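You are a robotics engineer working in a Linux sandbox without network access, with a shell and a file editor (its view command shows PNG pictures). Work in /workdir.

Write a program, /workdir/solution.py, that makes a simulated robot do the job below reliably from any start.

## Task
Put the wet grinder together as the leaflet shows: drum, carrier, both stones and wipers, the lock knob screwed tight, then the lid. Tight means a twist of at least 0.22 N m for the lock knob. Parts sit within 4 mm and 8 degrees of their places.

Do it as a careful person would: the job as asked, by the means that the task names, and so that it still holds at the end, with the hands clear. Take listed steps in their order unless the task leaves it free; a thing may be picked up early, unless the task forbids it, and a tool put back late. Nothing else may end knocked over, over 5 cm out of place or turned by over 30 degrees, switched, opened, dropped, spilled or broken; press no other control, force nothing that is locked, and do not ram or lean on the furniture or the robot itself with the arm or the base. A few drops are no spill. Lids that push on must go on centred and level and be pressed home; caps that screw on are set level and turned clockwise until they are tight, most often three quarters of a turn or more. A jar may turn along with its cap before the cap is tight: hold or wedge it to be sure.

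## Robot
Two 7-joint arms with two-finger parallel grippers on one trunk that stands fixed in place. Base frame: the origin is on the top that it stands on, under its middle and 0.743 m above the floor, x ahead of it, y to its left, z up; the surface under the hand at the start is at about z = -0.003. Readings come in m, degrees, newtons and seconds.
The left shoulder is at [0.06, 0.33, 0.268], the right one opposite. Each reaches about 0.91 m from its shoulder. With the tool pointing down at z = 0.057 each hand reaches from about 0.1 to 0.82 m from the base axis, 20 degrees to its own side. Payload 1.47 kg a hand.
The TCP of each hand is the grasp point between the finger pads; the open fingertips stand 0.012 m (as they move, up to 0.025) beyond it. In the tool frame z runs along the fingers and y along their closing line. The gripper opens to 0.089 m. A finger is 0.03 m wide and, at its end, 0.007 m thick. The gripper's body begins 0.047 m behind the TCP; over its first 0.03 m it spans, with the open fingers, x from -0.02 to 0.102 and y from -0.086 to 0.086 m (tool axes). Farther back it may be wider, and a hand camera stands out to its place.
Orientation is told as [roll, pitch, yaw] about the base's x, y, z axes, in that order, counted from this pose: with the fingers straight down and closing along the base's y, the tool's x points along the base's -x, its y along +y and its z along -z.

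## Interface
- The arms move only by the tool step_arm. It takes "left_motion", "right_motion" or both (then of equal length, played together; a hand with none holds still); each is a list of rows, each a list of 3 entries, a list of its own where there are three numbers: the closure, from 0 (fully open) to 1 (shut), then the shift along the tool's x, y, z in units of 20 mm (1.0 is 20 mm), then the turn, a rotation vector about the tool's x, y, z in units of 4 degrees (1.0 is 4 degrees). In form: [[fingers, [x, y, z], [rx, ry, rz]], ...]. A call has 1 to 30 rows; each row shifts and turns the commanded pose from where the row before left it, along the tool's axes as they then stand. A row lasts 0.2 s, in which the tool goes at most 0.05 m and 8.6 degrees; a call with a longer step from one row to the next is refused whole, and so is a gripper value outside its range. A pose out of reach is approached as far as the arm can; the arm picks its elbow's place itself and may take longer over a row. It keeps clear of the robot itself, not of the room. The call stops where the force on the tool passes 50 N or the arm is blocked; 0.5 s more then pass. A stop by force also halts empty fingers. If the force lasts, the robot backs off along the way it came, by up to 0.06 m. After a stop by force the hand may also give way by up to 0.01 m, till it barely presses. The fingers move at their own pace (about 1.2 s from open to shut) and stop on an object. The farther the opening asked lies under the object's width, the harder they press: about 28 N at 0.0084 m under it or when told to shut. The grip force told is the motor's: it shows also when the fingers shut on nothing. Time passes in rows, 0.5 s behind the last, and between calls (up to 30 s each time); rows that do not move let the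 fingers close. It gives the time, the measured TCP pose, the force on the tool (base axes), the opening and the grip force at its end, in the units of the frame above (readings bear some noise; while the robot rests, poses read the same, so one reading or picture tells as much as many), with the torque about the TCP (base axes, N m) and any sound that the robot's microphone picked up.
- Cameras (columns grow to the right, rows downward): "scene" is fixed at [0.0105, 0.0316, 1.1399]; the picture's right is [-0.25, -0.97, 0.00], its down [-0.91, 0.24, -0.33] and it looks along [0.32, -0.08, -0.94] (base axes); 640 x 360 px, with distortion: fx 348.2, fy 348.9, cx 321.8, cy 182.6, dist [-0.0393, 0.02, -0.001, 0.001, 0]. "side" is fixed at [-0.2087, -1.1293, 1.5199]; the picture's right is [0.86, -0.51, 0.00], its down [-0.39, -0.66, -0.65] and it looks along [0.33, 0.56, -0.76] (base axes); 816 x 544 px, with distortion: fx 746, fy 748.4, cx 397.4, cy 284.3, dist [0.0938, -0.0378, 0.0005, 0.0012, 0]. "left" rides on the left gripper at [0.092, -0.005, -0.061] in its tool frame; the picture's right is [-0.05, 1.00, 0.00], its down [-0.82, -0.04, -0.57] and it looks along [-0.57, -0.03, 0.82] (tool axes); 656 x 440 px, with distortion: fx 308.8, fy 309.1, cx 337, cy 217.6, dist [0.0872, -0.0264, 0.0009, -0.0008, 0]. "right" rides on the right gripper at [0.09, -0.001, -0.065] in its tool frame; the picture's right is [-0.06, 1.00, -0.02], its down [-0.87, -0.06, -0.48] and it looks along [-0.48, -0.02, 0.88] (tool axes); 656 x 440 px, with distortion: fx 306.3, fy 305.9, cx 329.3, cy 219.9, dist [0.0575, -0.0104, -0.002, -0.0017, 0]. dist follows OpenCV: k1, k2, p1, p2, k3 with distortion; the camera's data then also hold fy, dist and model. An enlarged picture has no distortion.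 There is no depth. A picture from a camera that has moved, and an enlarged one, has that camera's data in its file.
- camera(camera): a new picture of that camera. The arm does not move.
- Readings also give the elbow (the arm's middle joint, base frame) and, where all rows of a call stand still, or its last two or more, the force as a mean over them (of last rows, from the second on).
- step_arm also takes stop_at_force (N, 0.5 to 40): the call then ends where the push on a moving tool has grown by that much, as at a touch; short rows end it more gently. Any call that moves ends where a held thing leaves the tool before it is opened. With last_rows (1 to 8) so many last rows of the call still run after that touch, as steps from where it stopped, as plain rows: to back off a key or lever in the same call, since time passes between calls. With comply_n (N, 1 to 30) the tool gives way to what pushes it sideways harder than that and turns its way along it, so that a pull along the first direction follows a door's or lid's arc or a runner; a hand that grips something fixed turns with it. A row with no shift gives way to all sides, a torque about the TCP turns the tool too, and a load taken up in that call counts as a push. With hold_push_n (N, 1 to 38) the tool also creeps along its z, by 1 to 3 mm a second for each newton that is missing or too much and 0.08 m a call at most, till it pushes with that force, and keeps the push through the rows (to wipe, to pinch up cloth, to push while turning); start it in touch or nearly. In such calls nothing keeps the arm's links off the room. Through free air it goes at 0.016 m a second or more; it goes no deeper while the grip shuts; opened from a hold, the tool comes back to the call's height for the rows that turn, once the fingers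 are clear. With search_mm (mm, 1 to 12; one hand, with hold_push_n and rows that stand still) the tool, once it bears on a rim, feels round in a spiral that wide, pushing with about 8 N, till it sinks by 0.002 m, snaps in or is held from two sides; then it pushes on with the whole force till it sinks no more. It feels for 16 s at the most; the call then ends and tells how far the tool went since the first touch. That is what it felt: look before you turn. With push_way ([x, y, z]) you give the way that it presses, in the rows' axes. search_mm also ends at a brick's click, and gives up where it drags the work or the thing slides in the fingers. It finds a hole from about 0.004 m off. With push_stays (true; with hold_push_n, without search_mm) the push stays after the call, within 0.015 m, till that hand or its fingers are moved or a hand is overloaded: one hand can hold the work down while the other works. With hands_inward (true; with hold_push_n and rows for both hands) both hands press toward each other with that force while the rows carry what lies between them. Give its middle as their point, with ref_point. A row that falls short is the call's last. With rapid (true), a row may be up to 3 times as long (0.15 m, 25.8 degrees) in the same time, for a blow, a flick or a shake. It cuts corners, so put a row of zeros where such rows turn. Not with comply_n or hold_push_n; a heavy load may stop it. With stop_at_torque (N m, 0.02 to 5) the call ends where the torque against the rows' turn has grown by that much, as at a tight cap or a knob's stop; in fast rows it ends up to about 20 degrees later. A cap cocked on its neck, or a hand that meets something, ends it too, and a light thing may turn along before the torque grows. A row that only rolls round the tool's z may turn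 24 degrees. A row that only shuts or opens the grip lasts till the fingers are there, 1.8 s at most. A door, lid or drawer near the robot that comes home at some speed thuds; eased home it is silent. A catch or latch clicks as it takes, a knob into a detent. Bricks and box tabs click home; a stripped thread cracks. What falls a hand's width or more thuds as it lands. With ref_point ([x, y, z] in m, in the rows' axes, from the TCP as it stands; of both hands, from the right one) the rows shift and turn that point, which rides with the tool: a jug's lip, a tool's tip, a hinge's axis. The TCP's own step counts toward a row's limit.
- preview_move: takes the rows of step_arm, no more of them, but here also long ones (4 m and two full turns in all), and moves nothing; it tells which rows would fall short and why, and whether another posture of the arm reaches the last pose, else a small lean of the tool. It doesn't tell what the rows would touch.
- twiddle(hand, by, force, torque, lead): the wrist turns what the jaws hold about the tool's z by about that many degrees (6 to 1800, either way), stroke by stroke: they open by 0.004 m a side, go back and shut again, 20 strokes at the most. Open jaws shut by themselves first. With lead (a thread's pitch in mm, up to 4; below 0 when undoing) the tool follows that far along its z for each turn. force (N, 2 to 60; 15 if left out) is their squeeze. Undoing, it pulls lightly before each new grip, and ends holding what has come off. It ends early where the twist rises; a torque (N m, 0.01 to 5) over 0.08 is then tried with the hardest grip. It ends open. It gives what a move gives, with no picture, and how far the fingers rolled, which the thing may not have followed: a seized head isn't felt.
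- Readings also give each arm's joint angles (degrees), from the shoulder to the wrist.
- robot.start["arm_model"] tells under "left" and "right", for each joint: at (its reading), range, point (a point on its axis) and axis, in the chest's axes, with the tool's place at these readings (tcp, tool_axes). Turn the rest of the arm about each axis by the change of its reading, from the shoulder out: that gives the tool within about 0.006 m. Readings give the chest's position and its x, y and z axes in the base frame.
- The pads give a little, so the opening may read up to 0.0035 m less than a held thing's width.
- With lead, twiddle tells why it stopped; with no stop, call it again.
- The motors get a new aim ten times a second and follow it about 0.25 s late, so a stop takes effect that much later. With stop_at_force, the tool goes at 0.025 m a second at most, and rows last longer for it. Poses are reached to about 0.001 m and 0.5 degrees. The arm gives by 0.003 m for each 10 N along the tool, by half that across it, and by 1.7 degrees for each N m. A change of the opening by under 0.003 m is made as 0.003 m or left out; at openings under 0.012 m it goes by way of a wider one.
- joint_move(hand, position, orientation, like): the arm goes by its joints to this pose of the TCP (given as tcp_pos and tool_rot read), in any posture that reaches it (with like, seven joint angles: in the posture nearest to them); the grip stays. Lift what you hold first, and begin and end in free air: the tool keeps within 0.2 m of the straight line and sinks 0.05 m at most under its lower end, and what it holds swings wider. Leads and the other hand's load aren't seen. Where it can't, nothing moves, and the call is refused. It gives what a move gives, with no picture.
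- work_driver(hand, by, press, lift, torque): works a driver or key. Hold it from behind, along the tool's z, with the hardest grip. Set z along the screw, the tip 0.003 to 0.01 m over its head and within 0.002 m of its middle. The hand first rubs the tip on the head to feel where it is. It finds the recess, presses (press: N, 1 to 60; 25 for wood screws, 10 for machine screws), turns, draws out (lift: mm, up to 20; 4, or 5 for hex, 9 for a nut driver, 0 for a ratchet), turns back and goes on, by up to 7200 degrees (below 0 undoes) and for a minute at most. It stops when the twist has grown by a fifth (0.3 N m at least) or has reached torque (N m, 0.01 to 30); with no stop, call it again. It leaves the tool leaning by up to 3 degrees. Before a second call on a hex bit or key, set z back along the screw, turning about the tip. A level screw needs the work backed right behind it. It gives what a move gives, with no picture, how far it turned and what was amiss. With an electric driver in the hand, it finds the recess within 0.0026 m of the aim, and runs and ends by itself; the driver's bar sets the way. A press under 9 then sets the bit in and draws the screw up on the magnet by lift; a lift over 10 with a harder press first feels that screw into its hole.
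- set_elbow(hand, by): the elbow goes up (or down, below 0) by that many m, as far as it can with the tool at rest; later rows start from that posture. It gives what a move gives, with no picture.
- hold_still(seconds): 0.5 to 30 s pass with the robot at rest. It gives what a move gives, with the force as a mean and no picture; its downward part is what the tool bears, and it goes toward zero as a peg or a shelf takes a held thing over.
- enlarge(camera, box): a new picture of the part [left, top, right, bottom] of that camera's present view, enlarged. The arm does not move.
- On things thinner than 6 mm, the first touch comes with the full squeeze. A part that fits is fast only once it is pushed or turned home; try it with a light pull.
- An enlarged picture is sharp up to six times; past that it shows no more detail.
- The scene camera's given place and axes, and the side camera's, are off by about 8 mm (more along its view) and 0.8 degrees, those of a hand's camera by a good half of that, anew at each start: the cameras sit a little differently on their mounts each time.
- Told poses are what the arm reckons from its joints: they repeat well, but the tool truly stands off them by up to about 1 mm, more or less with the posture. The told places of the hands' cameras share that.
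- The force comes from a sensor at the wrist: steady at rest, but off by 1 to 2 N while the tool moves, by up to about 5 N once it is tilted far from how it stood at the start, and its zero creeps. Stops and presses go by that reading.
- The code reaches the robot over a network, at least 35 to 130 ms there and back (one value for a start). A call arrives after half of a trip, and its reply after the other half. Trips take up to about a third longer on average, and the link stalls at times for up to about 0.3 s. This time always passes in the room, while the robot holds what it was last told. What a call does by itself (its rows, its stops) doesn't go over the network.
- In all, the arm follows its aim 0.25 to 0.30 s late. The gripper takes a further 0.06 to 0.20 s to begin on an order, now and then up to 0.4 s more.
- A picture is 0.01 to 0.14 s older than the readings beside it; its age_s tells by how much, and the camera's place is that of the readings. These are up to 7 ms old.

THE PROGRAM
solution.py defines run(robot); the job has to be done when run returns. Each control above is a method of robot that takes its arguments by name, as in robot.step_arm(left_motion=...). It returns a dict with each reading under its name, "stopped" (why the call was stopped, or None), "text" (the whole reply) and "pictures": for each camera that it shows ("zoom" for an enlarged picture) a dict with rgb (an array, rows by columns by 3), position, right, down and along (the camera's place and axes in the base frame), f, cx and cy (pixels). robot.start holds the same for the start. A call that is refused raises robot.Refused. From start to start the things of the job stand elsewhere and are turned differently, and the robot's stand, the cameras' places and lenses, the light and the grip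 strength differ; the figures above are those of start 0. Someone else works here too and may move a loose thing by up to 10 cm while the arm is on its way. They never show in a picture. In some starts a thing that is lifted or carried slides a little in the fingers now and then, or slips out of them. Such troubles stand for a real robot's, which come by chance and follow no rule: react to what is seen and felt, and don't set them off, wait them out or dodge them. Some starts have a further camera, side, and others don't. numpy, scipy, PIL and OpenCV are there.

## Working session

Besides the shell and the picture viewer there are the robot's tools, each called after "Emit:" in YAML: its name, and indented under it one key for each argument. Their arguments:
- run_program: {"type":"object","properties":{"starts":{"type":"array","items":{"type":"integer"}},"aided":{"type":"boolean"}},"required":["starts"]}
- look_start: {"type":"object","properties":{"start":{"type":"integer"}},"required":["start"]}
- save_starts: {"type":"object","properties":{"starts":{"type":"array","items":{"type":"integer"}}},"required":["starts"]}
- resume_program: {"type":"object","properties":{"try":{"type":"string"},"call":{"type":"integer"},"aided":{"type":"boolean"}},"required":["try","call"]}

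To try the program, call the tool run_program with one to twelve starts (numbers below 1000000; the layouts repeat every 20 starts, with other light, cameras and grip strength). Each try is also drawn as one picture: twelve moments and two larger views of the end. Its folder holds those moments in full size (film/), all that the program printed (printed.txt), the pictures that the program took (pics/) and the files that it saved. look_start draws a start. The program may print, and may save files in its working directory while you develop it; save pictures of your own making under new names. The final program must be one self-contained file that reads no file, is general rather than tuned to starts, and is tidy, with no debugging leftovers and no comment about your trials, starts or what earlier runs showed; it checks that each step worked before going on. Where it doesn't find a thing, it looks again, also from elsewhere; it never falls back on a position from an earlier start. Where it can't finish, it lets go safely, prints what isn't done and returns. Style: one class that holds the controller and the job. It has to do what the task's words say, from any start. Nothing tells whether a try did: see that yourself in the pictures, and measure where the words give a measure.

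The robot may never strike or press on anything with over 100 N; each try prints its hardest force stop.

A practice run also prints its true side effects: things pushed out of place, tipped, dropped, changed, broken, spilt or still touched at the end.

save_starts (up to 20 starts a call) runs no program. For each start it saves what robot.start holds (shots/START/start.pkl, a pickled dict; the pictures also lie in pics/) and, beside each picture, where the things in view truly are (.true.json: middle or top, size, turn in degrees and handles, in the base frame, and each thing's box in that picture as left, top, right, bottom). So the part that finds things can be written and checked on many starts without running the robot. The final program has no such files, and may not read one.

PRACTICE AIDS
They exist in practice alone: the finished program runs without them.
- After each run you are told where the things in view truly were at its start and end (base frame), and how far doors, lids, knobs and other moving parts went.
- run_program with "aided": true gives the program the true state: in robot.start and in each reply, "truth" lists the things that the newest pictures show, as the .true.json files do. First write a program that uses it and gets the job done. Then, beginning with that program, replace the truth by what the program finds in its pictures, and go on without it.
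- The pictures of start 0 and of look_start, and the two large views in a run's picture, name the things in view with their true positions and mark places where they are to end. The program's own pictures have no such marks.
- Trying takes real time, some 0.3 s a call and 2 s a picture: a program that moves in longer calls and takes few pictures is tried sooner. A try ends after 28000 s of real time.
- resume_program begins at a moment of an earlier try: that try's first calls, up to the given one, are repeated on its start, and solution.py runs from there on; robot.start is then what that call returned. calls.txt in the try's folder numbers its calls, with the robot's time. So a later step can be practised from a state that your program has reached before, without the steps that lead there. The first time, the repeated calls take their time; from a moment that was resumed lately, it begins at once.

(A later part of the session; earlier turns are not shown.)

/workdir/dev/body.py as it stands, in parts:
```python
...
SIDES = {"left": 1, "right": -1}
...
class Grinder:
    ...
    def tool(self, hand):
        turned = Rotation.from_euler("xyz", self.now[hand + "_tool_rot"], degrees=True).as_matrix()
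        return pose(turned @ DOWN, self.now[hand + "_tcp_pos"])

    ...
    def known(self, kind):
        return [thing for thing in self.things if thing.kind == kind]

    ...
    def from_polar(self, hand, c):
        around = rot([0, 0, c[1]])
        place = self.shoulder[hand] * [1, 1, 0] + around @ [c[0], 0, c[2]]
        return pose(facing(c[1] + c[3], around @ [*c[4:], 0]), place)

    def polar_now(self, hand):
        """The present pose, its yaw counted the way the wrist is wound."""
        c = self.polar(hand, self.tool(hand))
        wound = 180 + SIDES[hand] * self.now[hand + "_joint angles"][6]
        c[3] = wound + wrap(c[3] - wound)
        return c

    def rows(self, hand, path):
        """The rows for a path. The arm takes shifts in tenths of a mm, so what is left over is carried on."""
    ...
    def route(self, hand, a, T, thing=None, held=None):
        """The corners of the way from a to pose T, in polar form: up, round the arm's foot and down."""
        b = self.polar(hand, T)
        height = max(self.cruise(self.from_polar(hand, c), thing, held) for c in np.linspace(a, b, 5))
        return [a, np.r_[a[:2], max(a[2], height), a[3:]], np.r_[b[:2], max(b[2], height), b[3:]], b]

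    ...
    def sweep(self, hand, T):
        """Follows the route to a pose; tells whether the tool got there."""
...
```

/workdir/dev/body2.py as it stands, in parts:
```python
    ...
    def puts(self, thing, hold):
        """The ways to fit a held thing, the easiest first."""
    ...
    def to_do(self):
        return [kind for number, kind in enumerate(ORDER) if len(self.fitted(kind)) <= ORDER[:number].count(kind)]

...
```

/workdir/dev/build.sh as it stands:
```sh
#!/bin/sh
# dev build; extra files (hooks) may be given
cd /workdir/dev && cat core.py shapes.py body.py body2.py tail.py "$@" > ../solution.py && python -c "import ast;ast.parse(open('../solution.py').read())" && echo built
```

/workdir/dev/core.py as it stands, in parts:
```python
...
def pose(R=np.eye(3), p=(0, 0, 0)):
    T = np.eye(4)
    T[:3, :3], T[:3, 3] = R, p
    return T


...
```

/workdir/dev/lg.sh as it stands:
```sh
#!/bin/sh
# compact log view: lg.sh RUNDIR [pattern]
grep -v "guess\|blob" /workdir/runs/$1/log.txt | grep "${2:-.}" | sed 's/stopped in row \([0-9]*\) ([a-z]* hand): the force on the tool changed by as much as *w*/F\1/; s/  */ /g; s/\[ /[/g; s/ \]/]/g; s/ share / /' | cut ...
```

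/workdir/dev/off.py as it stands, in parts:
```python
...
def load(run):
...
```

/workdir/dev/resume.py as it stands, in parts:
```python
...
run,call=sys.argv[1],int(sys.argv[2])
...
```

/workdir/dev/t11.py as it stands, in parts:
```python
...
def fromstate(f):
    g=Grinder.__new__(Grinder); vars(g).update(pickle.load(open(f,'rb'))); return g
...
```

```bash
cd /workdir && cat dev/body2.py | tail -n +331
```

```text
    def follow(self, thing, goal):
        """Takes the grinder to stand where a part has felt its way onto the shaft; gives the new goal."""
        moved = shift(*(self.where(thing) - goal)[:2, 3])
        note("followed", moved[:3, 3] * 1000)
        for other in self.things:
            if other.seat is not None:
                other.pose, other.home = moved @ other.pose, moved @ other.home
        return moved @ goal

    def tighten(self, knob):
        """Starts the knob on its thread, takes it at the full depth again and turns till it takes the full twist."""
        hand, slid = knob.hand, (knob.pose - inv(knob.hold.tool) @ knob.home)[2, 3]
        for by in (360, *[1800] * 8):
            reply = self.call("twiddle", hand=hand, by=by, lead=PITCH, torque=TORQUE)
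            note("twiddle", reply["fingers rolled"], reply["stopped"], self.tool(hand)[:3, 3] * 1000, slid * 1000, self.gap(hand))
            self.closure[hand], self.asked[hand] = max(0, 1 - self.gap(hand) / OPEN), self.tool(hand)
            if reply["stopped"]:
                return "rose to the torque" in reply["stopped"]
            if by == 360 and slid > 0.002:
                self.move(hand, self.tool(hand) @ shift(z=slid), 0.002, stop_at_force=3)
        return False

    def release(self, hand, thing):
        """Opens as far as there is room, so that the fingers do not draw a fitted thing back up."""
        width, way = max(thing.hold.width, self.gap(hand)), [shift(z=up) @ self.tool(hand) for up in (0, 0.02, 0.04)]
        roomy = (more for more in (16, 8) if all(self.room(hand, step, width + more, thing) > 0.003 for step in way))
        self.grip(hand, width + next(roomy, 4))

    def secure(self, thing, seat, goal):
        """Screws or presses a thing home, lets go and checks that it sits."""
        hand, kind, fast = thing.hand, thing.kind, True
        gripped = self.holding(thing)
        if kind == "knob":
            fast = gripped and self.tighten(thing)
        elif kind == "lid" and self.where(thing)[2, 3] > goal[2, 3] + 0.0018:
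            fast = gripped and not self.stay(hand, 8, hold_push_n=15)
            note("pressed", (inv(goal) @ self.where(thing))[:3, 3] * 1000, self.now[hand + "_contact_force"])
        thing.pose, thing.home, thing.hand, thing.seat = goal, goal, None, seat
        if gripped:
            self.release(hand, thing)
        self.move(hand, shift(z=0.04) @ self.tool(hand), 0.005)
        felt = kind == "stone" and self.feel_stone(hand, goal)
        self.move(hand, shift(z=0.04) @ self.tool(hand))
        self.grip(hand, OPEN)
        if kind == "knob":
            thing.pose = goal @ turn(z=heading((inv(goal) @ self.tool(hand))[:3, 0]))
        seen = self.measure(hand, thing, [2, 2, 2, 1, 1, 10 if kind == "knob" else 2])
        seen = felt if kind == "stone" else seen and self.sits(thing, goal)
        thing.pose = goal
        if not (fast and seen):
            raise self.lost(thing, "did not go home")

    def on_thread(self, thing):
        """Whether the thing is the knob and already sits on the shaft."""
        seat = self.seats("knob").get(0)
        off = (self.where(thing) - seat)[:3, 3]
        return thing.kind == "knob" and norm(off[:2]) < 0.003 and off[2] < self.mm(PLACES["knob"].taken)

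    def install(self, kind):
        """Takes a part, unless one is held already, and fits it or sets it down so that it can be fitted."""
        thing = next((thing for thing in self.things if thing.hand), None)
        if thing is None:
            loose = [thing for thing in self.loose() if thing.kind == kind]
            if not loose:
                raise LookupError(f"not found: {', '.join(self.missing())}")
            thing, hold = self.plan(loose)
            if hold is None:
                return self.drag(thing)
            self.pick(thing, hold)
            if kind == "knob" and self.on_thread(thing):
                return self.secure(thing, 0, self.seats(kind)[0])
            self.lift(thing)
        put = self.reachable(thing, thing.hold, self.puts)
        if put is None:
            return self.set_down(thing)
        self.travel(thing.hand, shift(z=self.mm(PLACES[thing.kind].entry) + 0.012) @ put.tool)
        for attempt in range(3):
            goal = self.lower(thing, put, attempt > 0 and thing.kind != "stone")
            if goal is not None:
                return self.secure(thing, put.seat, goal)
        thing.hold.awkward = True
        raise RuntimeError(f"the {thing.kind} does not go in")

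    # ------------------------------------------------------------ the order of work

    def to_do(self):
        return [kind for number, kind in enumerate(ORDER) if len(self.fitted(kind)) <= ORDER[:number].count(kind)]

    def take_stock(self):
        """After a mishap: opens empty hands a little and, unless a part is still held, forgets all loose ones."""
        for hand in SIDES:
            if self.closure[hand] == 1:
                self.stay(hand, 8)
                if self.load(hand) and not self.holding(self.load(hand)):
                    self.forget(self.load(hand))
                if not self.load(hand):
                    self.grip(hand, self.gap(hand) + 12)
        if not any(self.load(hand) for hand in SIDES):
            for thing in self.loose():
                self.forget(thing)

    def assemble(self):
        """Fits the parts in their order, trying again after a mishap."""
        fewest = len(ORDER)
        while self.to_do() and self.tries < PATIENCE:
            self.tries += 1
            try:
                self.survey()
                if self.to_do():
                    self.install(self.to_do()[0])
            except (RuntimeError, self.robot.Refused) as mishap:
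                print(f"Trying again: {mishap}")
                note("MISHAP", str(mishap))
                self.take_stock()
            if len(self.to_do()) < fewest:
                fewest, self.tries = len(self.to_do()), 0

    def run(self):
        """Does the job; whatever happens, sets down what is still held, parks the hands and tells the outcome."""
        try:
            self.assemble()
        except Exception as problem:
            print(f"Giving up: {problem}")
        for hand in SIDES:
            try:
                if self.load(hand):
                    self.set_down(self.load(hand))
                self.park(hand)
            except (RuntimeError, self.robot.Refused) as problem:
                print(f"The {hand} hand is not put away: {problem}")
        print(f"Not fitted: {', '.join(self.to_do())}" if self.to_do() else "The grinder is assembled.")


def run(robot):
    Grinder(robot).run()
```

```bash
cd /workdir; cat runs/038_start318/printed.txt | head -30; dev/lg.sh 038_start318 "plan\|MISHAP\|unwound\|descended\|set down\|lifted" 220 | tail -40; grep -n "joint_move" runs/038_start318/calls.txt | head -5 | cut -c1-600
```

```text
Trying again: it found no way there; nothing moved
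Trying again: it found no way there; nothing moved
Trying again: it found no way there; nothing moved
Trying again: it found no way there; nothing moved
Trying again: it found no way there; nothing moved
Trying again: it found no way there; nothing moved
Trying again: it found no way there; nothing moved
Trying again: it found no way there; nothing moved
Trying again: it found no way there; nothing moved
Trying again: it found no way there; nothing moved
Trying again: it found no way there; nothing moved
Trying again: it found no way there; nothing moved
The left hand is not put away: it found no way there; nothing moved
Not fitted: knob, lid
[168] plan stone left puts 1.5072 51.202 67.202 [0.26 21.65 0.05 150.91 -0. -0.]
[173] descended None [0.54 0.19 0.19] [-15.7, -19.2, -7.2, 171.3, -5.2, 27.8, -25.3]
[177] lifted 51.6 [-0.1, 0.1, -3.3] None
[194] plan stone left puts 1.7305 51.202 67.202 [0.23 2.08 0.05 166.19 -9.71 2.39]
[199] descended None [-0.33 -0.02 0.13] [-3.6, -24.5, -5.2, 174.4, 13.1, 33.8, -31.0]
[203] lifted 51.6 [-0.1, 0.4, -3.4] None
[220] plan wiper left puts 0.7623 14.2967 22.2967 [0.31 36.3 0.11 135.7 0. -0.]
[226] descended None [-0.13 -0.27 0.08] [-17.6, -21.3, -20.3, 159.2, -10.7, 41.5, -36.8]
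[230] lifted 14.4 [-0.2, 0.3, -0.4] None
[244] plan wiper left puts 0.0085 14.2967 30.2967 [0.34 40.77 0.11 131.42 -0. 0.]
[249] descended None [-0.06 -0.33 -0.65] [-23.1, -14.4, -18.2, 153.5, -7.2, 40.4, -43.0]
[253] lifted 14.4 [-0.2, 0.3, -0.6] None
[269] plan knob left rests 1.1571 33.2481 49.2481 [0.54 -85.69 0.03 303.79 -7.48 -5.01]
[274] descended None [-0.22 -0.34 0.16] [-53.3, -39.1, 133.6, 113.6, 53.0, 44.8, 85.9]
[278] lifted 32.8 [-0.4, 0.1, -0.9] None
[281] set down knob None 0.54 [0.54 -85.69 0.03 303.79 -7.48 -5.01]
[284] MISHAP it found no way there; nothing moved
[288] set down knob None 0.54 [0.54 -85.69 0.03 303.79 -7.48 -5.01]
[291] MISHAP it found no way there; nothing moved
[295] set down knob None 0.54 [0.54 -85.69 0.03 303.79 -7.48 -5.01]
[298] MISHAP it found no way there; nothing moved
[302] set down knob None 0.54 [0.54 -85.69 0.03 303.79 -7.48 -5.01]
[305] MISHAP it found no way there; nothing moved
[309] set down knob None 0.54 [0.54 -85.69 0.03 303.79 -7.48 -5.01]
[312] MISHAP it found no way there; nothing moved
[316] set down knob None 0.54 [0.54 -85.69 0.03 303.79 -7.48 -5.01]
[319] MISHAP it found no way there; nothing moved
[323] set down knob None 0.54 [0.54 -85.69 0.03 303.79 -7.48 -5.01]
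[326] MISHAP it found no way there; nothing moved
[330] set down knob None 0.54 [0.54 -85.69 0.03 303.79 -7.48 -5.01]
[333] MISHAP it found no way there; nothing moved
[337] set down knob None 0.54 [0.54 -85.69 0.03 303.79 -7.48 -5.01]
[340] MISHAP it found no way there; nothing moved
[344] set down knob None 0.54 [0.54 -85.69 0.03 303.79 -7.48 -5.01]
[347] MISHAP it found no way there; nothing moved
[351] set down knob None 0.54 [0.54 -85.69 0.03 303.79 -7.48 -5.01]
[354] MISHAP it found no way there; nothing moved
[358] set down knob None 0.54 [0.54 -85.69 0.03 303.79 -7.48 -5.01]
[361] MISHAP it found no way there; nothing moved
[365] set down knob None 0.54 [0.54 -85.69 0.03 303.79 -7.48 -5.01]
```

```bash
cd /workdir && cat runs/038_start308/printed.txt | head -30; dev/lg.sh 038_start308 "plan\|MISHAP\|unwound\|set down\|found" 200 | tail -50
```

```text
Trying again: the drum is no longer where it was
Trying again: stopped in row 16 (right hand): the held thing left the tool; the commanded pose is now the measured one
Not fitted: wiper, knob, lid
[149] v012 found wiper 0.88 [166.74 112.34 93.49 0.26 120.33]
[158] v013 found stone 0.80 [210.37 31.68 28.6 0.51 13.93]
[166] v014 found stone 0.86 [231.15 -55.42 28.64 0.04 13.72]
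[173] v015 found knob 0.90 [459.9 -654.53 -9.22 2.18 5.83]
[179] v016 found carrier 0.86 [373.53 -541.71 -8.82 0.01 105.84]
[186] v017 found lid 0.90 [587.6 -537.66 -9.08 0.17 1.71]
[219] v019 found drum 0.85 [393.46 64.36 -8.18 0.09 -0.49]
[223] plan drum right puts 0.205 24.166 40.166 [0.52 49.78 0.08 69.73 -0. -0.]
[248] plan carrier right puts 0.0074 26.2437 42.2437 [0.38 -34.03 0.09 229.86 -0. -0.]
[271] plan stone right puts 1.4496 50.519 66.519 [0.32 58.06 0.05 135.65 0. -0.]
[275] unwound [23.2, -34.8, 26.1, 131.9, 15.0, 80.7, 28.5]
[301] plan stone right puts 1.2809 50.519 66.519 [0.39 67.42 0.05 126.51 0. 0.]
[328] plan wiper right puts 0.192 14.106 30.106 [0.5 78.39 0.1 292.53 0. 0.]
[352] plan wiper right puts 0.4206 14.106 30.106 [0.46 76.43 0.1 133.89 0. 0.]
[363] MISHAP stopped in row 16 (right hand): the held thing left the tool; the commanded
[372] v045 found lid 0.90 [587.73 -537.77 -9.3 0.17 1.56]
[379] v046 found knob 0.86 [460.12 -655.2 -9.41 1.13 5.12]
[407] v048 found wiper 0.89 [412.2 -121.89 10.49 85.94 11.49]
[409] plan wiper right rests 9.4735 14.106 22.106 [0.42 33.13 0.03 248.38 -28.86 11.49]
[419] set down wiper -0.3261 92.8494 [0.38 -33.98 0.03 183.98 -1.67 23.94]
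[432] v051 found wiper 0.89 [362.5 -535.55 10.34 85.62 60.05]
[434] plan wiper right rests 3.8563 14.106 30.106 [0.37 -34.14 0.03 184.21 0.87 -13.59]
[444] set down wiper -0.5 90.3439 [0.37 -34.2 0.03 184.2 1.32 -17.95]
[455] v054 found wiper 0.85 [360.57 -535. 11.2 85.5 60.29]
[457] plan wiper right rests 4.0153 14.106 30.106 [0.37 -34.18 0.03 184.49 -0.27 -4.54]
[467] set down wiper -0.4712 87.8464 [0.37 -34.14 0.03 184.14 0.43 -5.98]
[478] v057 found wiper 0.90 [359.85 -534.92 10.93 85.63 60.28]
[480] plan wiper right rests 3.9421 14.106 30.106 [0.37 -34.29 0.03 184.59 0.93 -13.6]
[491] set down wiper -0.4976 89.4265 [0.36 -34.2 0.03 184.2 1.32 -17.95]
[503] v060 found wiper 0.89 [360.69 -534.67 10.76 85.76 60.33]
[505] plan wiper right rests 4.4205 14.106 30.106 [0.37 -34.15 0.03 184.48 0.26 -4.76]
[515] set down wiper -0.4898 89.8405 [0.37 -34.06 0.03 184.06 0.43 -5.98]
[527] v063 found wiper 0.90 [361.73 -534.4 10.72 85.59 60.33]
[529] plan wiper right rests 4.3097 14.106 30.106 [0.37 -34.1 0.03 184.44 1.69 -22.53]
[540] set down wiper -0.457 88.1846 [0.36 -34.17 0.03 184.17 1.75 -23.94]
[551] v066 found wiper 0.86 [360.75 -534.08 10.44 86.04 60.2]
[553] plan wiper right rests 3.8595 14.106 30.106 [0.37 -34.05 0.03 184.27 -0.11 -5.07]
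[564] set down wiper -0.426 86.9255 [0.37 -34.18 0.03 184.18 0.44 -5.98]
[654] v074 found wiper 0.87 [359.63 -534.56 10.6 86. 60.47]
[656] plan wiper right rests 4.918 14.106 30.106 [0.36 -34.29 0.03 184.84 1.51 -22.95]
[667] set down wiper -0.4425 91.9652 [0.36 -34.25 0.03 184.25 2.22 -29.92]
[679] v077 found wiper 0.87 [360.76 -534.85 10.28 86.17 60.26]
[681] plan wiper right rests 4.8407 14.106 30.106 [0.37 -34.15 0.03 184.43 0. -5.19]
[692] set down wiper -0.4584 87.3407 [0.37 -34.18 0.03 184.18 0.44 -5.98]
[706] v080 found wiper 0.84 [359.89 -534.51 10.86 85.72 60.31]
[708] plan wiper right rests 4.7332 14.106 30.106 [0.36 -34.27 0.03 184.63 1.59 -22.67]
[719] set down wiper -0.3957 87.0185 [0.36 -34.23 0.03 184.23 1.77 -23.93]
[730] v083 found wiper 0.86 [359.95 -534.5 10.99 85.86 60.13]
[732] plan wiper right rests 4.7382 14.106 30.106 [0.37 -34.21 0.03 184.4 0.58 -13.86]
[743] set down wiper -0.5057 90.5419 [0.36 -34.21 0.03 184.21 1.32 -17.95]
```

```bash
cd /workdir && sed -n 266,292p runs/038_start318/calls.txt | cut -c1-300; dev/lg.sh 038_start318 . 200 | sed -n '/\[26[0-9]\]/,/\[288\]/p'; dev/lg.sh 038_start318 found 200; ls runs/038_start318 | head -80
```

```text
266 564.9 s preview_move
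267 567.6 s preview_move
268 567.7 s preview_move
269 568.0 s preview_move
270 569.6 s step_arm
271 575.0 s step_arm
272 575.1 s enlarge
273 576.4 s step_arm
274 580.5 s step_arm
275 581.9 s step_arm
276 582.9 s step_arm
277 583.0 s enlarge
278 585.6 s step_arm
279 586.0 s preview_move
280 586.1 s preview_move
281 586.1 s preview_move
282 587.5 s step_arm
283 588.3 s step_arm
284 590.6 s step_arm
285 590.9 s preview_move
286 591.0 s preview_move
287 591.1 s preview_move
288 591.9 s step_arm
289 592.7 s step_arm
290 594.9 s step_arm
291 595.3 s preview_move
292 595.3 s preview_move
[260] lowered wiper 0.0 None [0.41 0.04 0.37] [-0.4, 0.1, -0.5] [-0.01, -0.05, 0.0]
[265] v036 measure wiper 1.00 [0.34 0.8 0.52 0.05 -0.08 -0.68]
[265] == install knob try 1 cpu 35
[269] plan knob left rests 1.1571 33.2481 49.2481 [0.54 -85.69 0.03 303.79 -7.48 -5.01]
[272] v037 measure knob 1.00 [0.11 -0.35 -0.3 0.05 -0.03 0.18]
[274] descended None [-0.22 -0.34 0.16] [-53.3, -39.1, 133.6, 113.6, 53.0, 44.8, 85.9]
[276] grip 32.8 33.2481 22.1 [-0.4, 0.4, 0.0]
[277] v038 hold knob 0.95 [-0.02 -0.13 0.04 -0.19 -0.35 1.27]
[278] lifted 32.8 [-0.4, 0.1, -0.9] None
[281] set down knob None 0.54 [0.54 -85.69 0.03 303.79 -7.48 -5.01]
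[284] MISHAP it found no way there; nothing moved
[285] == install knob try 2 cpu 45
[288] set down knob None 0.54 [0.54 -85.69 0.03 303.79 -7.48 -5.01]
[69] v000 found drum 0.77 [516.67 290.31 -6.13 0.03 2.61]
[77] v001 found lid 0.83 [383.51 -267.44 -7.01 0.12 -0.76]
[84] v002 found carrier 0.81 [219.47 -129.62 -7.61 0.15 68.7]
[92] v003 found knob 0.82 [97.99 -208.38 -7.03 0.72 38.1]
[100] v004 found stone 0.87 [299.22 424.84 31.03 0.59 172.56]
[106] v005 found stone 0.86 [287.23 334.94 31.94 0.9 168.26]
[113] v006 found wiper 0.84 [307.47 511.74 96.89 0.25 82.01]
[119] v007 found wiper 0.70 [315.98 550.71 97.59 0.17 82.19]
[119] v008 found holder 0.85 [0. 0. 0. 0. 0. 0.]
[284] MISHAP it found no way there; nothing moved
[291] MISHAP it found no way there; nothing moved
[298] MISHAP it found no way there; nothing moved
[305] MISHAP it found no way there; nothing moved
[312] MISHAP it found no way there; nothing moved
[319] MISHAP it found no way there; nothing moved
[326] MISHAP it found no way there; nothing moved
[333] MISHAP it found no way there; nothing moved
[340] MISHAP it found no way there; nothing moved
[347] MISHAP it found no way there; nothing moved
[354] MISHAP it found no way there; nothing moved
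[361] MISHAP it found no way there; nothing moved
calls.txt
d007.pkl
film
film.png
log.txt
pics
printed.txt
solution.py
state0119.pkl
state0142.pkl
state0166.pkl
state0192.pkl
state0218.pkl
state0242.pkl
state0265.pkl
state0285.pkl
state0292.pkl
state0299.pkl
state0306.pkl
state0313.pkl
state0320.pkl
state0327.pkl
state0334.pkl
state0341.pkl
state0348.pkl
state0355.pkl
v000_found_drum.jpg
v001_found_lid.jpg
v002_found_carrier.jpg
v003_found_knob.jpg
v004_found_stone.jpg
v005_found_stone.jpg
v006_found_wiper.jpg
v007_found_wiper.jpg
v008_found_holder.jpg
v009_measure_drum.jpg
v010_hold_drum.jpg
v011_hold_drum.jpg
v012_measure_drum.jpg
v013_measure_carrier.jpg
v014_hold_carrier.jpg
v015_hold_carrier.jpg
v016_measure_carrier.jpg
v017_measure_stone.jpg
v018_hold_stone.jpg
v019_hold_stone.jpg
v020_measure_carrier.jpg
v021_measure_stone.jpg
v022_measure_stone.jpg
v023_hold_stone.jpg
v024_hold_stone.jpg
v025_measure_carrier.jpg
v026_measure_stone.jpg
v027_measure_wiper.jpg
v028_hold_wiper.jpg
v029_hold_wiper.jpg
v030_measure_carrier.jpg
v031_measure_wiper.jpg
v032_measure_wiper.jpg
v033_hold_wiper.jpg
v034_hold_wiper.jpg
v035_measure_carrier.jpg
v036_measure_wiper.jpg
v037_measure_knob.jpg
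v038_hold_knob.jpg
```

```bash
cd /workdir && for r in 305 309; do cat runs/038_start$r/printed.txt; dev/lg.sh 038_start$r "plan\|MISHAP\|unwound\|set down\|descended" 200; done; cat dev/t17.py; cat dev/t11.py; cat dev/mc.py
```

```text
Trying again: the wiper is no longer where it was
Trying again: stopped in row 6 (right hand): the held thing left the tool; the commanded pose is now the measured one
Trying again: stopped in row 6 (right hand): the held thing left the tool; the commanded pose is now the measured one
Trying again: stopped in row 7 (left hand): the held thing left the tool; the commanded pose is now the measured one
Trying again: it found no way there; nothing moved
Trying again: it found no way there; nothing moved
The grinder is assembled.
[134] plan drum left puts 0.0451 22.92 38.92 [0.33 5.2 0.08 175.24 -0. -0.]
[140] descended None [0.2 0.13 -0.66] [13.9, -11.6, -20.1, 156.5, -7.1, 34.7, 0.1]
[159] plan carrier right puts 0.208 24.8905 40.8905 [0.28 20.3 0.09 184.53 0. 0.]
[164] descended None [0.12 0.18 0.26] [62.5, -32.8, -48.0, 163.9, -34.8, 44.8, 20.5]
[181] plan stone right puts 1.6027 47.9143 63.9143 [0.53 71.36 0.05 296.96 0. 0.]
[187] descended None [-0.28 0.3 -0.38] [78.5, 25.2, -7.6, 115.4, 4.9, 39.6, -120.8]
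[210] plan stone left puts 2.6068 47.9143 63.9143 [0.17 -31.39 0.05 223.1 14.6 13.67]
[216] descended None [-0.24 0.63 -0.21] [12.6, -33.2, 40.9, 174.7, 13.3, 49.5, 46.1]
[237] plan wiper left puts 3.0161 13.3787 21.3787 [0.13 15.26 0.11 175.59 1.38 17.95]
[240] MISHAP the wiper is no longer where it was
[296] plan wiper left puts 5.3577 13.3787 21.3787 [0.13 16.01 0.1 175.45 2.14 26.91]
[302] descended None [-0.21 -0.13 0.26] [1.8, -36.2, -17.5, 168.3, -10.0, 74.2, 6.2]
[321] plan wiper left puts 2.5829 13.3787 29.3787 [0.13 1.33 0.1 177.7 0.72 17.99]
[327] descended None [-0.24 0.52 0.33] [6.3, -49.9, -8.4, 175.0, -6.2, 73.0, 3.1]
[347] plan knob right puts 0.0495 31.1132 47.1132 [0.35 -0.71 0.03 168.92 0. -0.]
[352] descended None [0.12 -0.62 -0.49] [42.3, 3.4, -41.9, 153.8, 6.4, 23.9, 6.3]
[358] MISHAP stopped in row 6 (right hand): the held thing left the tool; the commanded 
[399] plan knob right rests 33.2611 31.1132 47.1132 [0.36 -16.52 0.02 134.07 -38.7 -37.03]
[404] descended None [-0.51 0.16 -0.24] [14.8, 11.4, -8.7, 156.0, -101.0, 48.7, 164.3]
[409] set down knob 21.3049 90.2307 [0.3 21.06 0.02 188.94 -5.59 35.56]
[410] MISHAP stopped in row 6 (right hand): the held thing left the tool; the commanded 
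[428] plan knob right rests 33.9603 31.1132 47.1132 [0.39 -15.73 0.03 188.44 2.83 -48.12]
[434] descended None [0.1 0.3 0.17] [60.6, -63.2, -112.6, 159.8, -169.5, 39.6, 96.2]
[439] set down knob 22.8112 96.3405 [0.3 21. 0.03 189. -4.69 29.63]
[455] plan knob left rests 16.7012 36.2987 52.2987 [0.63 -65.93 0.03 96.96 25.81 2.57]
[462] descended None [1. 0.09 -0.35] [71.9, 51.4, 3.9, 75.7, -33.2, 65.0, -56.7]
[467] set down knob 4.6234 23.3717 [0.32 2.81 0.03 237.19 45.39 -29.26]
[468] MISHAP stopped in row 7 (left hand): the held thing left the tool; the commanded p
[511] plan knob left puts 1.089 31.1132 47.1132 [0.53 -73.16 0.03 42.54 -0. 0.]
[517] descended None [-0.14 0.03 0.53] [82.4, 28.8, -9.8, 114.4, 7.6, 37.5, -142.8]
[539] plan lid right puts 0.2751 23.5423 39.5423 [0.48 15.39 0.05 283.41 0. -0.]
[544] descended None [0.65 0.47 -0.23] [124.8, -96.4, -82.0, 119.5, -91.4, 99.7, -55.3]
[552] MISHAP it found no way there; nothing moved
[557] MISHAP it found no way there; nothing moved
[562] unwound [52.9, 0.6, -5.6, 97.2, -0.1, 82.1, -38.3]
Trying again: it found no way there; nothing moved
Trying again: it found no way there; nothing moved
Trying again: it found no way there; nothing moved
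Trying again: stopped in row 9 (left hand): the held thing left the tool; the commanded pose is now the measured one
The grinder is assembled.
[121] plan drum left puts 0.0939 24.8925 40.8925 [0.49 -6.67 0.08 274.1 0. 0.]
[127] descended None [0.48 -0.45 0.25] [76.2, 76.3, -91.2, 116.0, 77.1, 85.1, 47.7]
[146] plan carrier left puts 0.369 27.0326 43.0326 [0.53 -71.96 0.09 57.76 0. 0.]
[152] descended None [-0.15 -0.49 -0.33] [130.3, 45.2, -68.6, 110.3, 49.2, 60.7, -154.1]
[170] plan stone left puts 0.0182 52.0377 68.0377 [0.26 7.64 0.05 178.61 -0. -0.]
[175] descended None [-0.15 0.26 0.3] [110.2, 48.0, -104.3, 165.5, 64.4, 53.3, -46.0]
[184] MISHAP it found no way there; nothing moved
[189] MISHAP it found no way there; nothing moved
[194] MISHAP it found no way there; nothing moved
[199] unwound [67.3, -21.3, -11.7, 120.5, -4.6, 80.7, -58.1]
[216] plan stone left puts 0.0438 52.0377 68.0377 [0.27 -12.02 0.05 198.06 -0. 0.]
[222] descended None [-0.21 -0.27 -0.02] [23.5, -15.8, -13.5, 168.4, -8.0, 27.2, 23.4]
[244] plan wiper left puts 0.0009 14.53 30.53 [0.26 29.23 0.11 154.9 0. 0.]
[250] descended None [0.14 -0.06 0.1] [4.6, -37.4, -38.0, 165.8, -29.9, 49.1, -2.9]
[268] plan wiper left puts 0.0012 14.53 30.53 [0.29 37.66 0.11 151.39 0. -0.]
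[273] descended None [-0.43 -0.33 -0.34] [-0.2, -30.8, -40.8, 161.2, -27.5, 46.3, -8.5]
[290] plan knob left puts 2.2614 33.7907 49.7907 [0.67 -77.34 0.03 304.47 0. -0.]
[297] descended None [0.98 -0.32 -0.24] [60.5, 57.8, 27.2, 68.5, -26.3, 59.8, 136.9]
[303] MISHAP stopped in row 9 (left hand): the held thing left the tool; the commanded p
[344] plan knob right rests 10.5229 33.7907 49.7907 [0.24 -88.33 0.04 146.07 50.18 15.32]
[350] descended None [-0.17 0.5 -0.55] [-31.9, -97.4, -103.9, 144.1, -52.7, 85.3, 52.4]
[355] set down knob 3.6419 16.5508 [0.28 40.7 0.03 259.3 29.48 -5.57]
[371] plan knob right puts 0.3198 33.7907 49.7907 [0.28 45.43 0.03 254.76 0. -0.]
[376] descended None [-0.02 0.12 -0.48] [119.9, -59.0, -88.6, 159.9, -77.0, 61.4, -23.7]
[398] plan lid right puts 0.1643 25.5683 41.5683 [0.35 7.54 0.05 173.38 -0. 0.]
[403] descended None [0.7 -0.25 -0.52] [92.6, -58.7, -88.0, 148.0, -70.6, 64.9, 55.7]
[411] unwound [91.5, 0.8, -32.7, 94.3, 0.5, 85.3, 23.7]
import off,sys
from off import *
from t11 import fromstate
for R in sorted(glob.glob('../runs/03[06]_start2[01]*')):
    for f in sorted(glob.glob(R+'/state*')):
        g=fromstate(f)
        if g.to_do()[:2]==['wiper','wiper'] and not any(t.hand for t in g.things): break
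    w=g.known('wiper')[0]; out=[]
    for hand in SIDES:
        for cam in (1,-1):
            c={0:99,1:99}
            for lean in (36,45,54):
                T=pose(facing(0),g.mm(0,0,-8))@turn(y=lean*cam)@shift(z=-.02)
                hold=Bag(hand=hand,held=inv(T),awkward=False,width=33.3*g.scale)
                for p in g.puts(w,hold): c[p.seat]=min(c[p.seat],p.cost)
            out.append('%s %s %.0f/%.0f'%(hand[0],'endon' if angle(UP,T[:3,:3]@(9,0,-7))<24 else 'good',c[0],c[1]))
    B=g.known('base')[0].pose; print(R[-3:],B[:2,3],'%.0f'%heading(B[:3,0]),out)
import off,json
from off import *
def picviews(r,g,lo,hi):
    V=[]
    for f in sorted(glob.glob(r+'/pics/*_zoom.json'))[lo:hi]:
        p=json.load(open(f)); p['rgb']=cv2.imread(f[:-4]+'png')[...,::-1]; V.append(make_view(p))
    return V
def fromstate(f):
    g=Grinder.__new__(Grinder); vars(g).update(pickle.load(open(f,'rb'))); return g
if __name__=='__main__':
  for r,x in (('../runs/017_start137',[3.5,-12.65,3.51,2.52,2.75]),('../runs/017_start132',[-22.06,-16.77,1.79,-3.72,7.23])):
    g=fromstate(sorted(glob.glob(r+'/state*'))[0]); B=g.things[0].pose@sized(g.scale); th=g.things[0]; g.things=[]
    start=B@inv(nudge([*x[:3],0,0,x[3]])@sized(1+x[4]/100)); g.error={h:np.eye(4) for h in SIDES}
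    n=len(open(r+'/log.txt').read().split('calibrated')[1].split('] [')[1].split(']')[0].split())
    V=picviews(r,g,4,4+n); views,fingers=[],[]; last=None
    for k,v in enumerate(V):
        v.hand='right' if k>=n-9 else 'left'; v.gap=OPEN; v.tool=v.told@inv(g.mount[v.hand])
        (fingers if last is not None and norm((last-v.told)[:3,3])<.002 else views).append(v); last=v.told
    for v in views: g.screen(v,th)
    best=g.solve_calibration(start,views,fingers); out=['%.1f/%.2f'%(heading(best.base[:3,0]),best.share)]
    for yaw in (0,-6,6,-12,12,0):
        o=g.solve_calibration(best.base@turn(z=yaw),views,fingers); out.append('%.1f/%.2f'%(heading(o.base[:3,0]),o.share)); best=max(best,o,key=lambda r:r.share)
    print(len(views),len(fingers),out)
# Monte-Carlo of the planner for dropped parts
import off,sys
from off import *
from t11 import fromstate
rng=np.random.default_rng(int(sys.argv[3]) if len(sys.argv)>3 else 0)
def rests_of(kind):
    m=MODELS[kind]; H=ConvexHull(m.corners)
    vol=[ConvexHull(s) for s in m.solids]; com=sum(v.volume*s[v.vertices].mean(0) for v,s in zip(vol,m.solids))/sum(v.volume for v in vol)
    out=[]
    for eq in np.unique(np.round(H.equations,4),axis=0):
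        d=-(eq[:3]@com+eq[3]); p=com+eq[:3]*d
        if (H.equations[:,:3]@p+H.equations[:,3]).max()<1e-4 and all(angle(eq[:3],o)>20 for o in out): out.append(eq[:3])
    return out
def drop(g,th,downs):
    m=MODELS[th.kind]; a=th.pose[:3,3]; b=g.known('base')[0].pose[:3,3]
    while True:
        R=rot([0,0,rng.uniform(0,360)])@(np.eye(3) if th.kind=='stone' else align(downs[rng.integers(len(downs))]+1e-6,-UP))
        p=a+(b-a)*rng.uniform(0,1)**2+rng.normal(0,.04,3); T=pose(R,p); T[2,3]+=g.table-g.corners(th,T)[:,2].min()
        ok=lambda T:g.apart(m,shift(z=.001)@T@sized(g.scale),th)>0.0002
        if not ok(T): continue
        if th.kind=='stone':
            for k in range(int(rng.uniform(0,100))):
                if not ok(T@shift(y=.002)):
                    for j in range(30):
                        c=[T@turn(z=s)@shift(y=.001) for s in (3,-3)]; c=[x for x in c if ok(x)]
                        if not c: break
                        T=c[0]
                    break
                T=T@shift(y=.002)
        return T
if __name__=='__main__':
    kind=sys.argv[1]; downs=rests_of(kind); print(np.array(downs)) if kind!='stone' else 0
    states=[]
    for f in sorted(glob.glob('../runs/01[47]_start*/state*.pkl')):
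        g=fromstate(f)
        if g.to_do() and g.to_do()[0]==kind and not any(t.hand for t in g.things) and not g.missing(): states.append(f)
    res=[]; bad=[]
    for n in range(int(sys.argv[2])):
        f=states[rng.integers(len(states))]; g=fromstate(f); g.reaches=lambda *a,**k:True; g.traces=[]
        th=[t for t in g.known(kind) if t.seat is None][0]; th.pose=th.home=drop(g,th,downs); t0=time.time()
        try:
            if g.plan([th])[1] is None: raise RuntimeError
            r=LOG[-1][3]
        except RuntimeError:
            r='FAIL'; bad.append((f,kind,th.pose))
            near=min(((clearance(MODELS[o.kind],apply(inv(o.pose@sized(g.scale)),g.corners(th)),.2),o.kind) for o in g.things))
            print(f[8:20],th.pose[:3,3]*1000,'tilt %.0f'%tilt(kind,th.pose),'near %.0f %s'%(near[0]*1000,near[1]),'stand %.0f'%(1000*clearance(STAND,g.corners(th),.2)),len(g.holds(th)),'%.0fs'%(time.time()-t0))
        res.append(r)
    print(kind,{r:res.count(r) for r in set(res)}); pickle.dump(bad,open('bad_%s.pkl'%kind,'wb'))
```

```bash
cd /workdir/dev && cat > t18.py <<'E'
import off,sys
from off import *
from t11 import fromstate
for f in sorted(glob.glob('../runs/%s/state*'%sys.argv[1])):
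    g=fromstate(f); print(f[-8:-4],g.to_do()[:1],g.now['left_joint angles'],g.now['right_joint angles'],g.polar_now('left'),g.now['left_elbow'])
print(g.known('base')[0].pose[:3,3])
E
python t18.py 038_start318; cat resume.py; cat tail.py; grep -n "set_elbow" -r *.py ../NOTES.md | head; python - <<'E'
import pickle
s=pickle.load(open('/workdir/shots/0/start.pkl','rb'))
print(s['arm_model']['left']['range'],s['arm_model']['right']['range'])
E
```

```text
# usage: resume.py RUNDIR CALL [extra hook files]  -> builds solution.py that resumes from stateCALL.pkl
import sys,pickle,json,base64,subprocess,zlib
run,call=sys.argv[1],int(sys.argv[2])
st=open(f'../runs/{run}/state{call:04d}.pkl','rb').read()
open('hook_tmp.py','w').write(f'''
import base64,zlib
def run(robot):
    import traceback
    t=time.time(); g=Grinder.__new__(Grinder); g.robot=Counted(robot); g.now={{}}; COUNT[1]={call}
    vars(g).update(pickle.loads(zlib.decompress(base64.b64decode({base64.b64encode(zlib.compress(st))!r})))); g.tries=0
    g.lens={{h:make_view(robot.camera(camera=h)['pictures'][h]) for h in SIDES}}
    for x in g.things:
        if not hasattr(x,'home'): x.home=x.pose
    g.call('hold_still',seconds=0.5)
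    for k,v in dict(asked={{h:g.tool(h) for h in SIDES}},traces=[],unseen=[]).items(): vars(g).setdefault(k,v)
    try: setup(g); g.run()
    except Exception:
        note('EXC',traceback.format_exc()[-900:]); print('EXC',traceback.format_exc()[-300:])
    note('real',time.time()-t,'cpu',time.process_time())
''')
subprocess.run(['./build.sh','hook_tmp.py',*[a for a in sys.argv[3:] if a.endswith('.py')]])


# ---- dev tail
import pickle,time
np.set_printoptions(suppress=True,linewidth=200,precision=2)
COUNT=[0,0]
def note(*a): print('[%d]'%COUNT[1],*[round(float(x),4) if isinstance(x,(float,np.floating)) else x[:75] if isinstance(x,str) and x.startswith('stopped in') else x for x in a],file=open('log.txt','a'))
def show(g,views,thing,T,tag,share):
    ims=[]
    for view in views[:2]:
        im=(255*(view.rgb/255.)**0.7).astype(np.uint8)[...,::-1].copy()
        for p in outline(view,MODELS[thing.kind],inv(g.eye(view))@T@sized(g.scale))[1]: cv2.circle(im,(int(p[0]*16),int(p[1]*16)),10,(0,255,0),-1,cv2.LINE_AA,4)
        ims.append(cv2.resize(im[::-1,::-1],(656,440)))
    im=np.hstack(ims); cv2.putText(im,'%s %s %.2f'%(tag,thing.kind,share),(5,22),0,.8,(0,255,255),2)
    cv2.imwrite('v%03d_%s_%s.jpg'%(COUNT[0],tag,thing.kind),im)
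    if thing.pose is None: d=np.r_[T[:3,3]*1000,tilt(thing.kind,T),heading(T[:3,0])]
    else:
        W=g.where(thing); A=g.tool(thing.hand)[:3,:3] if thing.hand else np.eye(3); d=np.r_[A.T@(T-W)[:3,3]*1000,A.T@rotvec(T@inv(W))]
    note('v%03d'%COUNT[0],tag,thing.kind,'share %.2f'%share,d); COUNT[0]+=1
    if share<0.7 or tag=='rejected' or (tag=='found' and tilt(thing.kind,T)>10):
        for v in views: v.image=None; v.screens=[]
        pickle.dump(dict(views=views,T=T,thing=thing,state={k:v for k,v in vars(g).items() if k not in('robot','lens','now')},now={k:v for k,v in g.now.items() if k!='pictures'}),open('d%03d.pkl'%(COUNT[0]-1),'wb'))
        for v in views: v.image=cv2.GaussianBlur(np.sqrt(v.rgb.astype(np.float32)/255),(0,0),0.8)
_call=Grinder.call
def call(self,control,**k):
    r=_call(self,control,**k)
    for key in r:
        if ('sound' in key or 'heard' in key) and r[key]: note('SOUND',r[key])
    if control=='step_arm' and r['stopped'] and ('stop_at_force' not in k or 'limit' in r['stopped']): note('STOP',r['stopped'][8:140])
    return r
Grinder.call=call
class Counted:
    def __init__(s,r): s._r=r
    def __getattr__(s,k):
        f=getattr(s._r,k)
        if k in('start','Refused'): return f
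        def g(**a): COUNT[1]+=1; return f(**a)
        return g
_install=Grinder.install
def install(self,kind):
    pickle.dump({k:v for k,v in vars(self).items() if k not in('robot','lens','now')},open('state%04d.pkl'%COUNT[1],'wb'))
    note('== install',kind,'try',self.tries,'cpu %.0f'%time.process_time()); return _install(self,kind)
Grinder.install=install
_assemble=Grinder.assemble
def assemble(self):
    import traceback
    try: _assemble(self)
    except Exception: note('EXC',traceback.format_exc()[-900:]); raise
Grinder.assemble=assemble
def setup(g): pass
def run(robot):
    import traceback
    t=time.time(); g=Grinder(Counted(robot))
    try: setup(g); g.run()
    except Exception:
        note('EXC',traceback.format_exc()[-900:]); print('EXC',traceback.format_exc()[-300:])
    note('real',time.time()-t,'cpu',time.process_time())
[[-175.0, 175.0], [-116.0, 118.0], [-175.0, 175.0], [-3.0, 181.0], [-175.0, 175.0], [-95.0, 178.0], [-175.0, 175.0]] [[-175.0, 175.0], [-116.0, 118.0], [-175.0, 175.0], [-3.0, 181.0], [-175.0, 175.0], [-95.0, 178.0], [-175.0, 175.0]]Traceback (most recent call last):
  File "/workdir/dev/t18.py", line 5, in <module>
    g=fromstate(f); print(f[-8:-4],g.to_do()[:1],g.now['left_joint angles'],g.now['right_joint angles'],g.polar_now('left'),g.now['left_elbow'])
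                                                 ^^^^^
AttributeError: 'Grinder' object has no attribute 'now'
```

```bash
cd /workdir/dev && cat > hook_uw.py <<'E'

def setup(g):
    h='left'
    def say(t): print(t,g.now[h+'_joint angles'],g.polar_now(h),g.now[h+'_elbow'])
    def jm():
        _,az,_,yaw,*_=g.polar_now(h)
        try:
            g.call("joint_move", hand=h, like=[-SIDES[h] * az, 0, 0, 90, 0, 90, SIDES[h] * (yaw - 180)],position=g.now[h + "_tcp_pos"], orientation=g.now[h + "_tool_rot"]); g.asked[h]=g.tool(h); say('jm ok'); return True
        except g.robot.Refused as e: print('refused',e)
    say('start'); print(g.known('base')[0].pose[:3,3])
    th=g.load(h)
    for p in islice(g.puts(th,th.hold),3):
        here, path = g.polar_now(h), []
        _, a, b, here = g.route(h, here, p.tool, th, th.hold.held)
        path += [g.from_polar(h, c) for c in np.linspace(a, b, 5)] + [p.tool]
        print(a,b,g.robot.preview_move(left_motion=g.rows(h,path))['text'][:400])
    r=g.call('set_elbow',hand=h,by=0.3); g.asked[h]=g.tool(h); say('elbow'); print(r['text'][:200])
    if not jm():
        c=g.polar_now(h); c[1]/=2; print(g.sweep(h,g.from_polar(h,c))); say('half')
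        if not jm():
            r=g.call('set_elbow',hand=h,by=0.3); g.asked[h]=g.tool(h); say('elbow'); jm()
    raise KeyError
E
python resume.py 038_start318 285 hook_uw.py
```

```text
built
```

Emit:
resume_program:
  try: "038_start318"
  call: 285

```text
start 318: the program ran to its end; ended at 595 s after 9 calls; force stops 0; side effects: wg knob is still touched; picture: runs/039_start318/film.png
truly, at the start (base frame, m): wet grinder base middle [0.345, 0.106, 0.091], turned -105.0 degrees; grinder drum middle [0.517, 0.29, 0.052], turned -98.0 degrees; roller carrier middle [0.22, -0.13, 0.037], turned -111.0 degrees; roller stone middle [0.299, 0.424, 0.03], turned 172.0 degrees; roller stone middle [0.287, 0.335, 0.031], turned -12.0 degrees; batter wiper middle [0.316, 0.551, 0.051], turned 82.0 degrees; batter wiper middle [0.307, 0.512, 0.051], turned 82.0 degrees; grinder lid middle [0.384, -0.268, 0.018], turned -114.0 degrees; lock knob middle [0.098, -0.209, 0.005], turned -142.0 degrees; roller holder middle [0.301, 0.437, 0.013], turned -98.0 degrees; wet grinder leaflet middle [0.605, -0.296, 0.122], turned -105.0 degrees
truly, at the end (base frame, m): wet grinder base middle [0.345, 0.106, 0.091], turned -105.0 degrees; grinder drum middle [0.285, 0.124, 0.132], turned -68.0 degrees; roller carrier middle [0.284, 0.123, 0.133], turned 75.0 degrees; roller stone middle [0.274, 0.078, 0.111], turned 75.0 degrees; roller stone middle [0.297, 0.169, 0.111], turned -105.0 degrees; batter wiper middle [0.222, 0.14, 0.135], turned 75.0 degrees; batter wiper middle [0.347, 0.107, 0.136], turned 75.0 degrees; grinder lid middle [0.384, -0.268, 0.018], turned -114.0 degrees; lock knob middle [0.098, -0.208, 0.147], turned -141.0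 degrees
start [-42.4, -24.7, 118.8, 110.4, 35.3, 57.9, 98.5] [  0.54 -85.74   0.17 304.14  -7.37  -5.  ] [-0.0159, 0.198, 0.5239]
[ 0.28  0.12 -0.01]
elbow [-66.2, -15.4, 147.0, 111.6, 20.3, 52.5, 108.4] [  0.54 -85.73   0.17 304.13  -7.37  -4.99] [0.038, 0.208, 0.5391]
time: 593.4
left_tcp_pos: [0.0998, -0.2063, 0.1693]
left_tool_rot: [0.0, -8.9, -141.6]
left_contact_force: [-0.4, 0.1, -0.4]
left_moment: [-0.01, -0.05, 0.02]
left_finger_gap: 0.0328
left_gripper_forc
refused it found no way there; nothing moved
False
half [-66.1, -15.4, 146.9, 111.6, 20.3, 52.6, 108.4] [  0.54 -85.73   0.17 304.13  -7.37  -4.99] [0.038, 0.208, 0.5391]
refused it found no way there; nothing moved
elbow [-66.1, -15.4, 146.9, 111.6, 20.3, 52.6, 108.4] [  0.54 -85.73   0.17 304.13  -7.37  -4.99] [0.038, 0.208, 0.5391]
refused it found no way there; nothing moved
EXC Traceback (most recent call last):
  File "solution.py", line 1617, in run
    try: setup(g); g.run()
         ~~~~~^^^
  File "solution.py", line 1642, in setup
    raise KeyError
KeyError
```

```bash
cd /workdir/dev && ls ../runs/038_start309/state* ../runs/038_start305/state* | tr '\n' ' '; cat > hook_uw.py <<'E'

def setup(g):
    h='left'
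    def say(t,h=h): print(t,g.now[h+'_joint angles'],g.polar_now(h),g.now[h+'_elbow'])
    say('start'); say('right','right')
    print(g.sweep('right',g.from_polar('right',[0.36,-60,0.4,240,0,0]))); say('right','right')
    c=g.polar_now(h); c[1]/=2; c[2]=.3; print(g.sweep(h,g.from_polar(h,c))); say('half')
    raise KeyError
E
python resume.py 038_start318 285 hook_uw.py
```

```text
../runs/038_start305/state0132.pkl ../runs/038_start305/state0156.pkl ../runs/038_start305/state0179.pkl ../runs/038_start305/state0206.pkl ../runs/038_start305/state0235.pkl ../runs/038_start305/state0294.pkl ../runs/038_start305/state0319.pkl ../runs/038_start305/state0344.pkl ../runs/038_start305/state0397.pkl ../runs/038_start305/state0426.pkl ../runs/038_start305/state0452.pkl ../runs/038_start305/state0508.pkl ../runs/038_start305/state0536.pkl ../runs/038_start305/state0553.pkl ../runs/038_start305/state0558.pkl ../runs/038_start309/state0119.pkl ../runs/038_start309/state0144.pkl ../runs/038_start309/state0168.pkl ../runs/038_start309/state0185.pkl ../runs/038_start309/state0190.pkl ../runs/038_start309/state0195.pkl ../runs/038_start309/state0214.pkl ../runs/038_start309/state0242.pkl ../runs/038_start309/state0266.pkl ../runs/038_start309/state0288.pkl ../runs/038_start309/state0342.pkl ../runs/038_start309/state0369.pkl ../runs/038_start309/state0396.pkl built
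```

Emit:
resume_program:
  try: "038_start318"
  call: 285

```text
start 318: the program ran to its end; ended at 599 s after 5 calls; force stops 0; side effects: wg knob is still touched; picture: runs/040_start318/film.png
truly, at the start (base frame, m): wet grinder base middle [0.345, 0.106, 0.091], turned -105.0 degrees; grinder drum middle [0.517, 0.29, 0.052], turned -98.0 degrees; roller carrier middle [0.22, -0.13, 0.037], turned -111.0 degrees; roller stone middle [0.299, 0.424, 0.03], turned 172.0 degrees; roller stone middle [0.287, 0.335, 0.031], turned -12.0 degrees; batter wiper middle [0.316, 0.551, 0.051], turned 82.0 degrees; batter wiper middle [0.307, 0.512, 0.051], turned 82.0 degrees; grinder lid middle [0.384, -0.268, 0.018], turned -114.0 degrees; lock knob middle [0.098, -0.209, 0.005], turned -142.0 degrees; roller holder middle [0.301, 0.437, 0.013], turned -98.0 degrees; wet grinder leaflet middle [0.605, -0.296, 0.122], turned -105.0 degrees
truly, at the end (base frame, m): wet grinder base middle [0.345, 0.106, 0.091], turned -105.0 degrees; grinder drum middle [0.285, 0.124, 0.132], turned -68.0 degrees; roller carrier middle [0.284, 0.123, 0.133], turned 75.0 degrees; roller stone middle [0.274, 0.078, 0.111], turned 75.0 degrees; roller stone middle [0.297, 0.169, 0.111], turned -105.0 degrees; batter wiper middle [0.222, 0.14, 0.135], turned 75.0 degrees; batter wiper middle [0.347, 0.107, 0.136], turned 75.0 degrees; grinder lid middle [0.384, -0.268, 0.018], turned -114.0 degrees; lock knob middle [0.454, -0.038, 0.278], turned -99.0 degrees; wet grinder leaflet middle [0.605, -0.296, 0.122], turned -105.0 degrees
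start [-42.4, -24.7, 118.8, 110.4, 35.3, 57.9, 98.5] [  0.54 -85.74   0.17 304.14  -7.37  -5.  ] [-0.0159, 0.198, 0.5239]
right [35.3, -64.6, -34.0, 118.1, -34.5, 117.4, -8.6] [  0.26 -49.92   0.4  240.22   0.01   0.22] [-0.1239, -0.4959, 0.4329]
True
right [38.7, -58.9, -47.5, 104.6, -44.3, 115.6, -13.8] [  0.36 -59.92   0.4  240.22  -0.12   0.19] [-0.097, -0.506, 0.4498]
True
half [-75.8, -23.4, 102.3, 95.9, 31.8, 77.5, 102.6] [  0.54 -42.82   0.3  303.94  -7.02  -4.97] [0.079, 0.1939, 0.532]
EXC Traceback (most recent call last):
  File "solution.py", line 1617, in run
    try: setup(g); g.run()
         ~~~~~^^^
  File "solution.py", line 1628, in setup
    raise KeyError
KeyError
```

```bash
cd /workdir/dev && cat > hook_uw.py <<'E'

def setup(g):
    h='left'
    def say(t,h=h): print(t,g.now[h+'_joint angles'],g.polar_now(h),g.now[h+'_elbow'])
    def jm():
        _,az,_,yaw,*_=g.polar_now(h)
        try:
            g.call("joint_move", hand=h, like=[-SIDES[h] * az, 0, 0, 90, 0, 90, SIDES[h] * (yaw - 180)],position=g.now[h + "_tcp_pos"], orientation=g.now[h + "_tool_rot"]); g.asked[h]=g.tool(h); say('jm ok'); return True
        except g.robot.Refused as e: print('refused',e)
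    say('start'); say('right','right')
    if not jm():
        for k in range(3):
            r=g.call('set_elbow',hand=h,by=0.3); g.asked[h]=g.tool(h); say('elbow')
            if jm(): break
    raise KeyError
E
python resume.py 038_start309 185 hook_uw.py
```

```text
built
```

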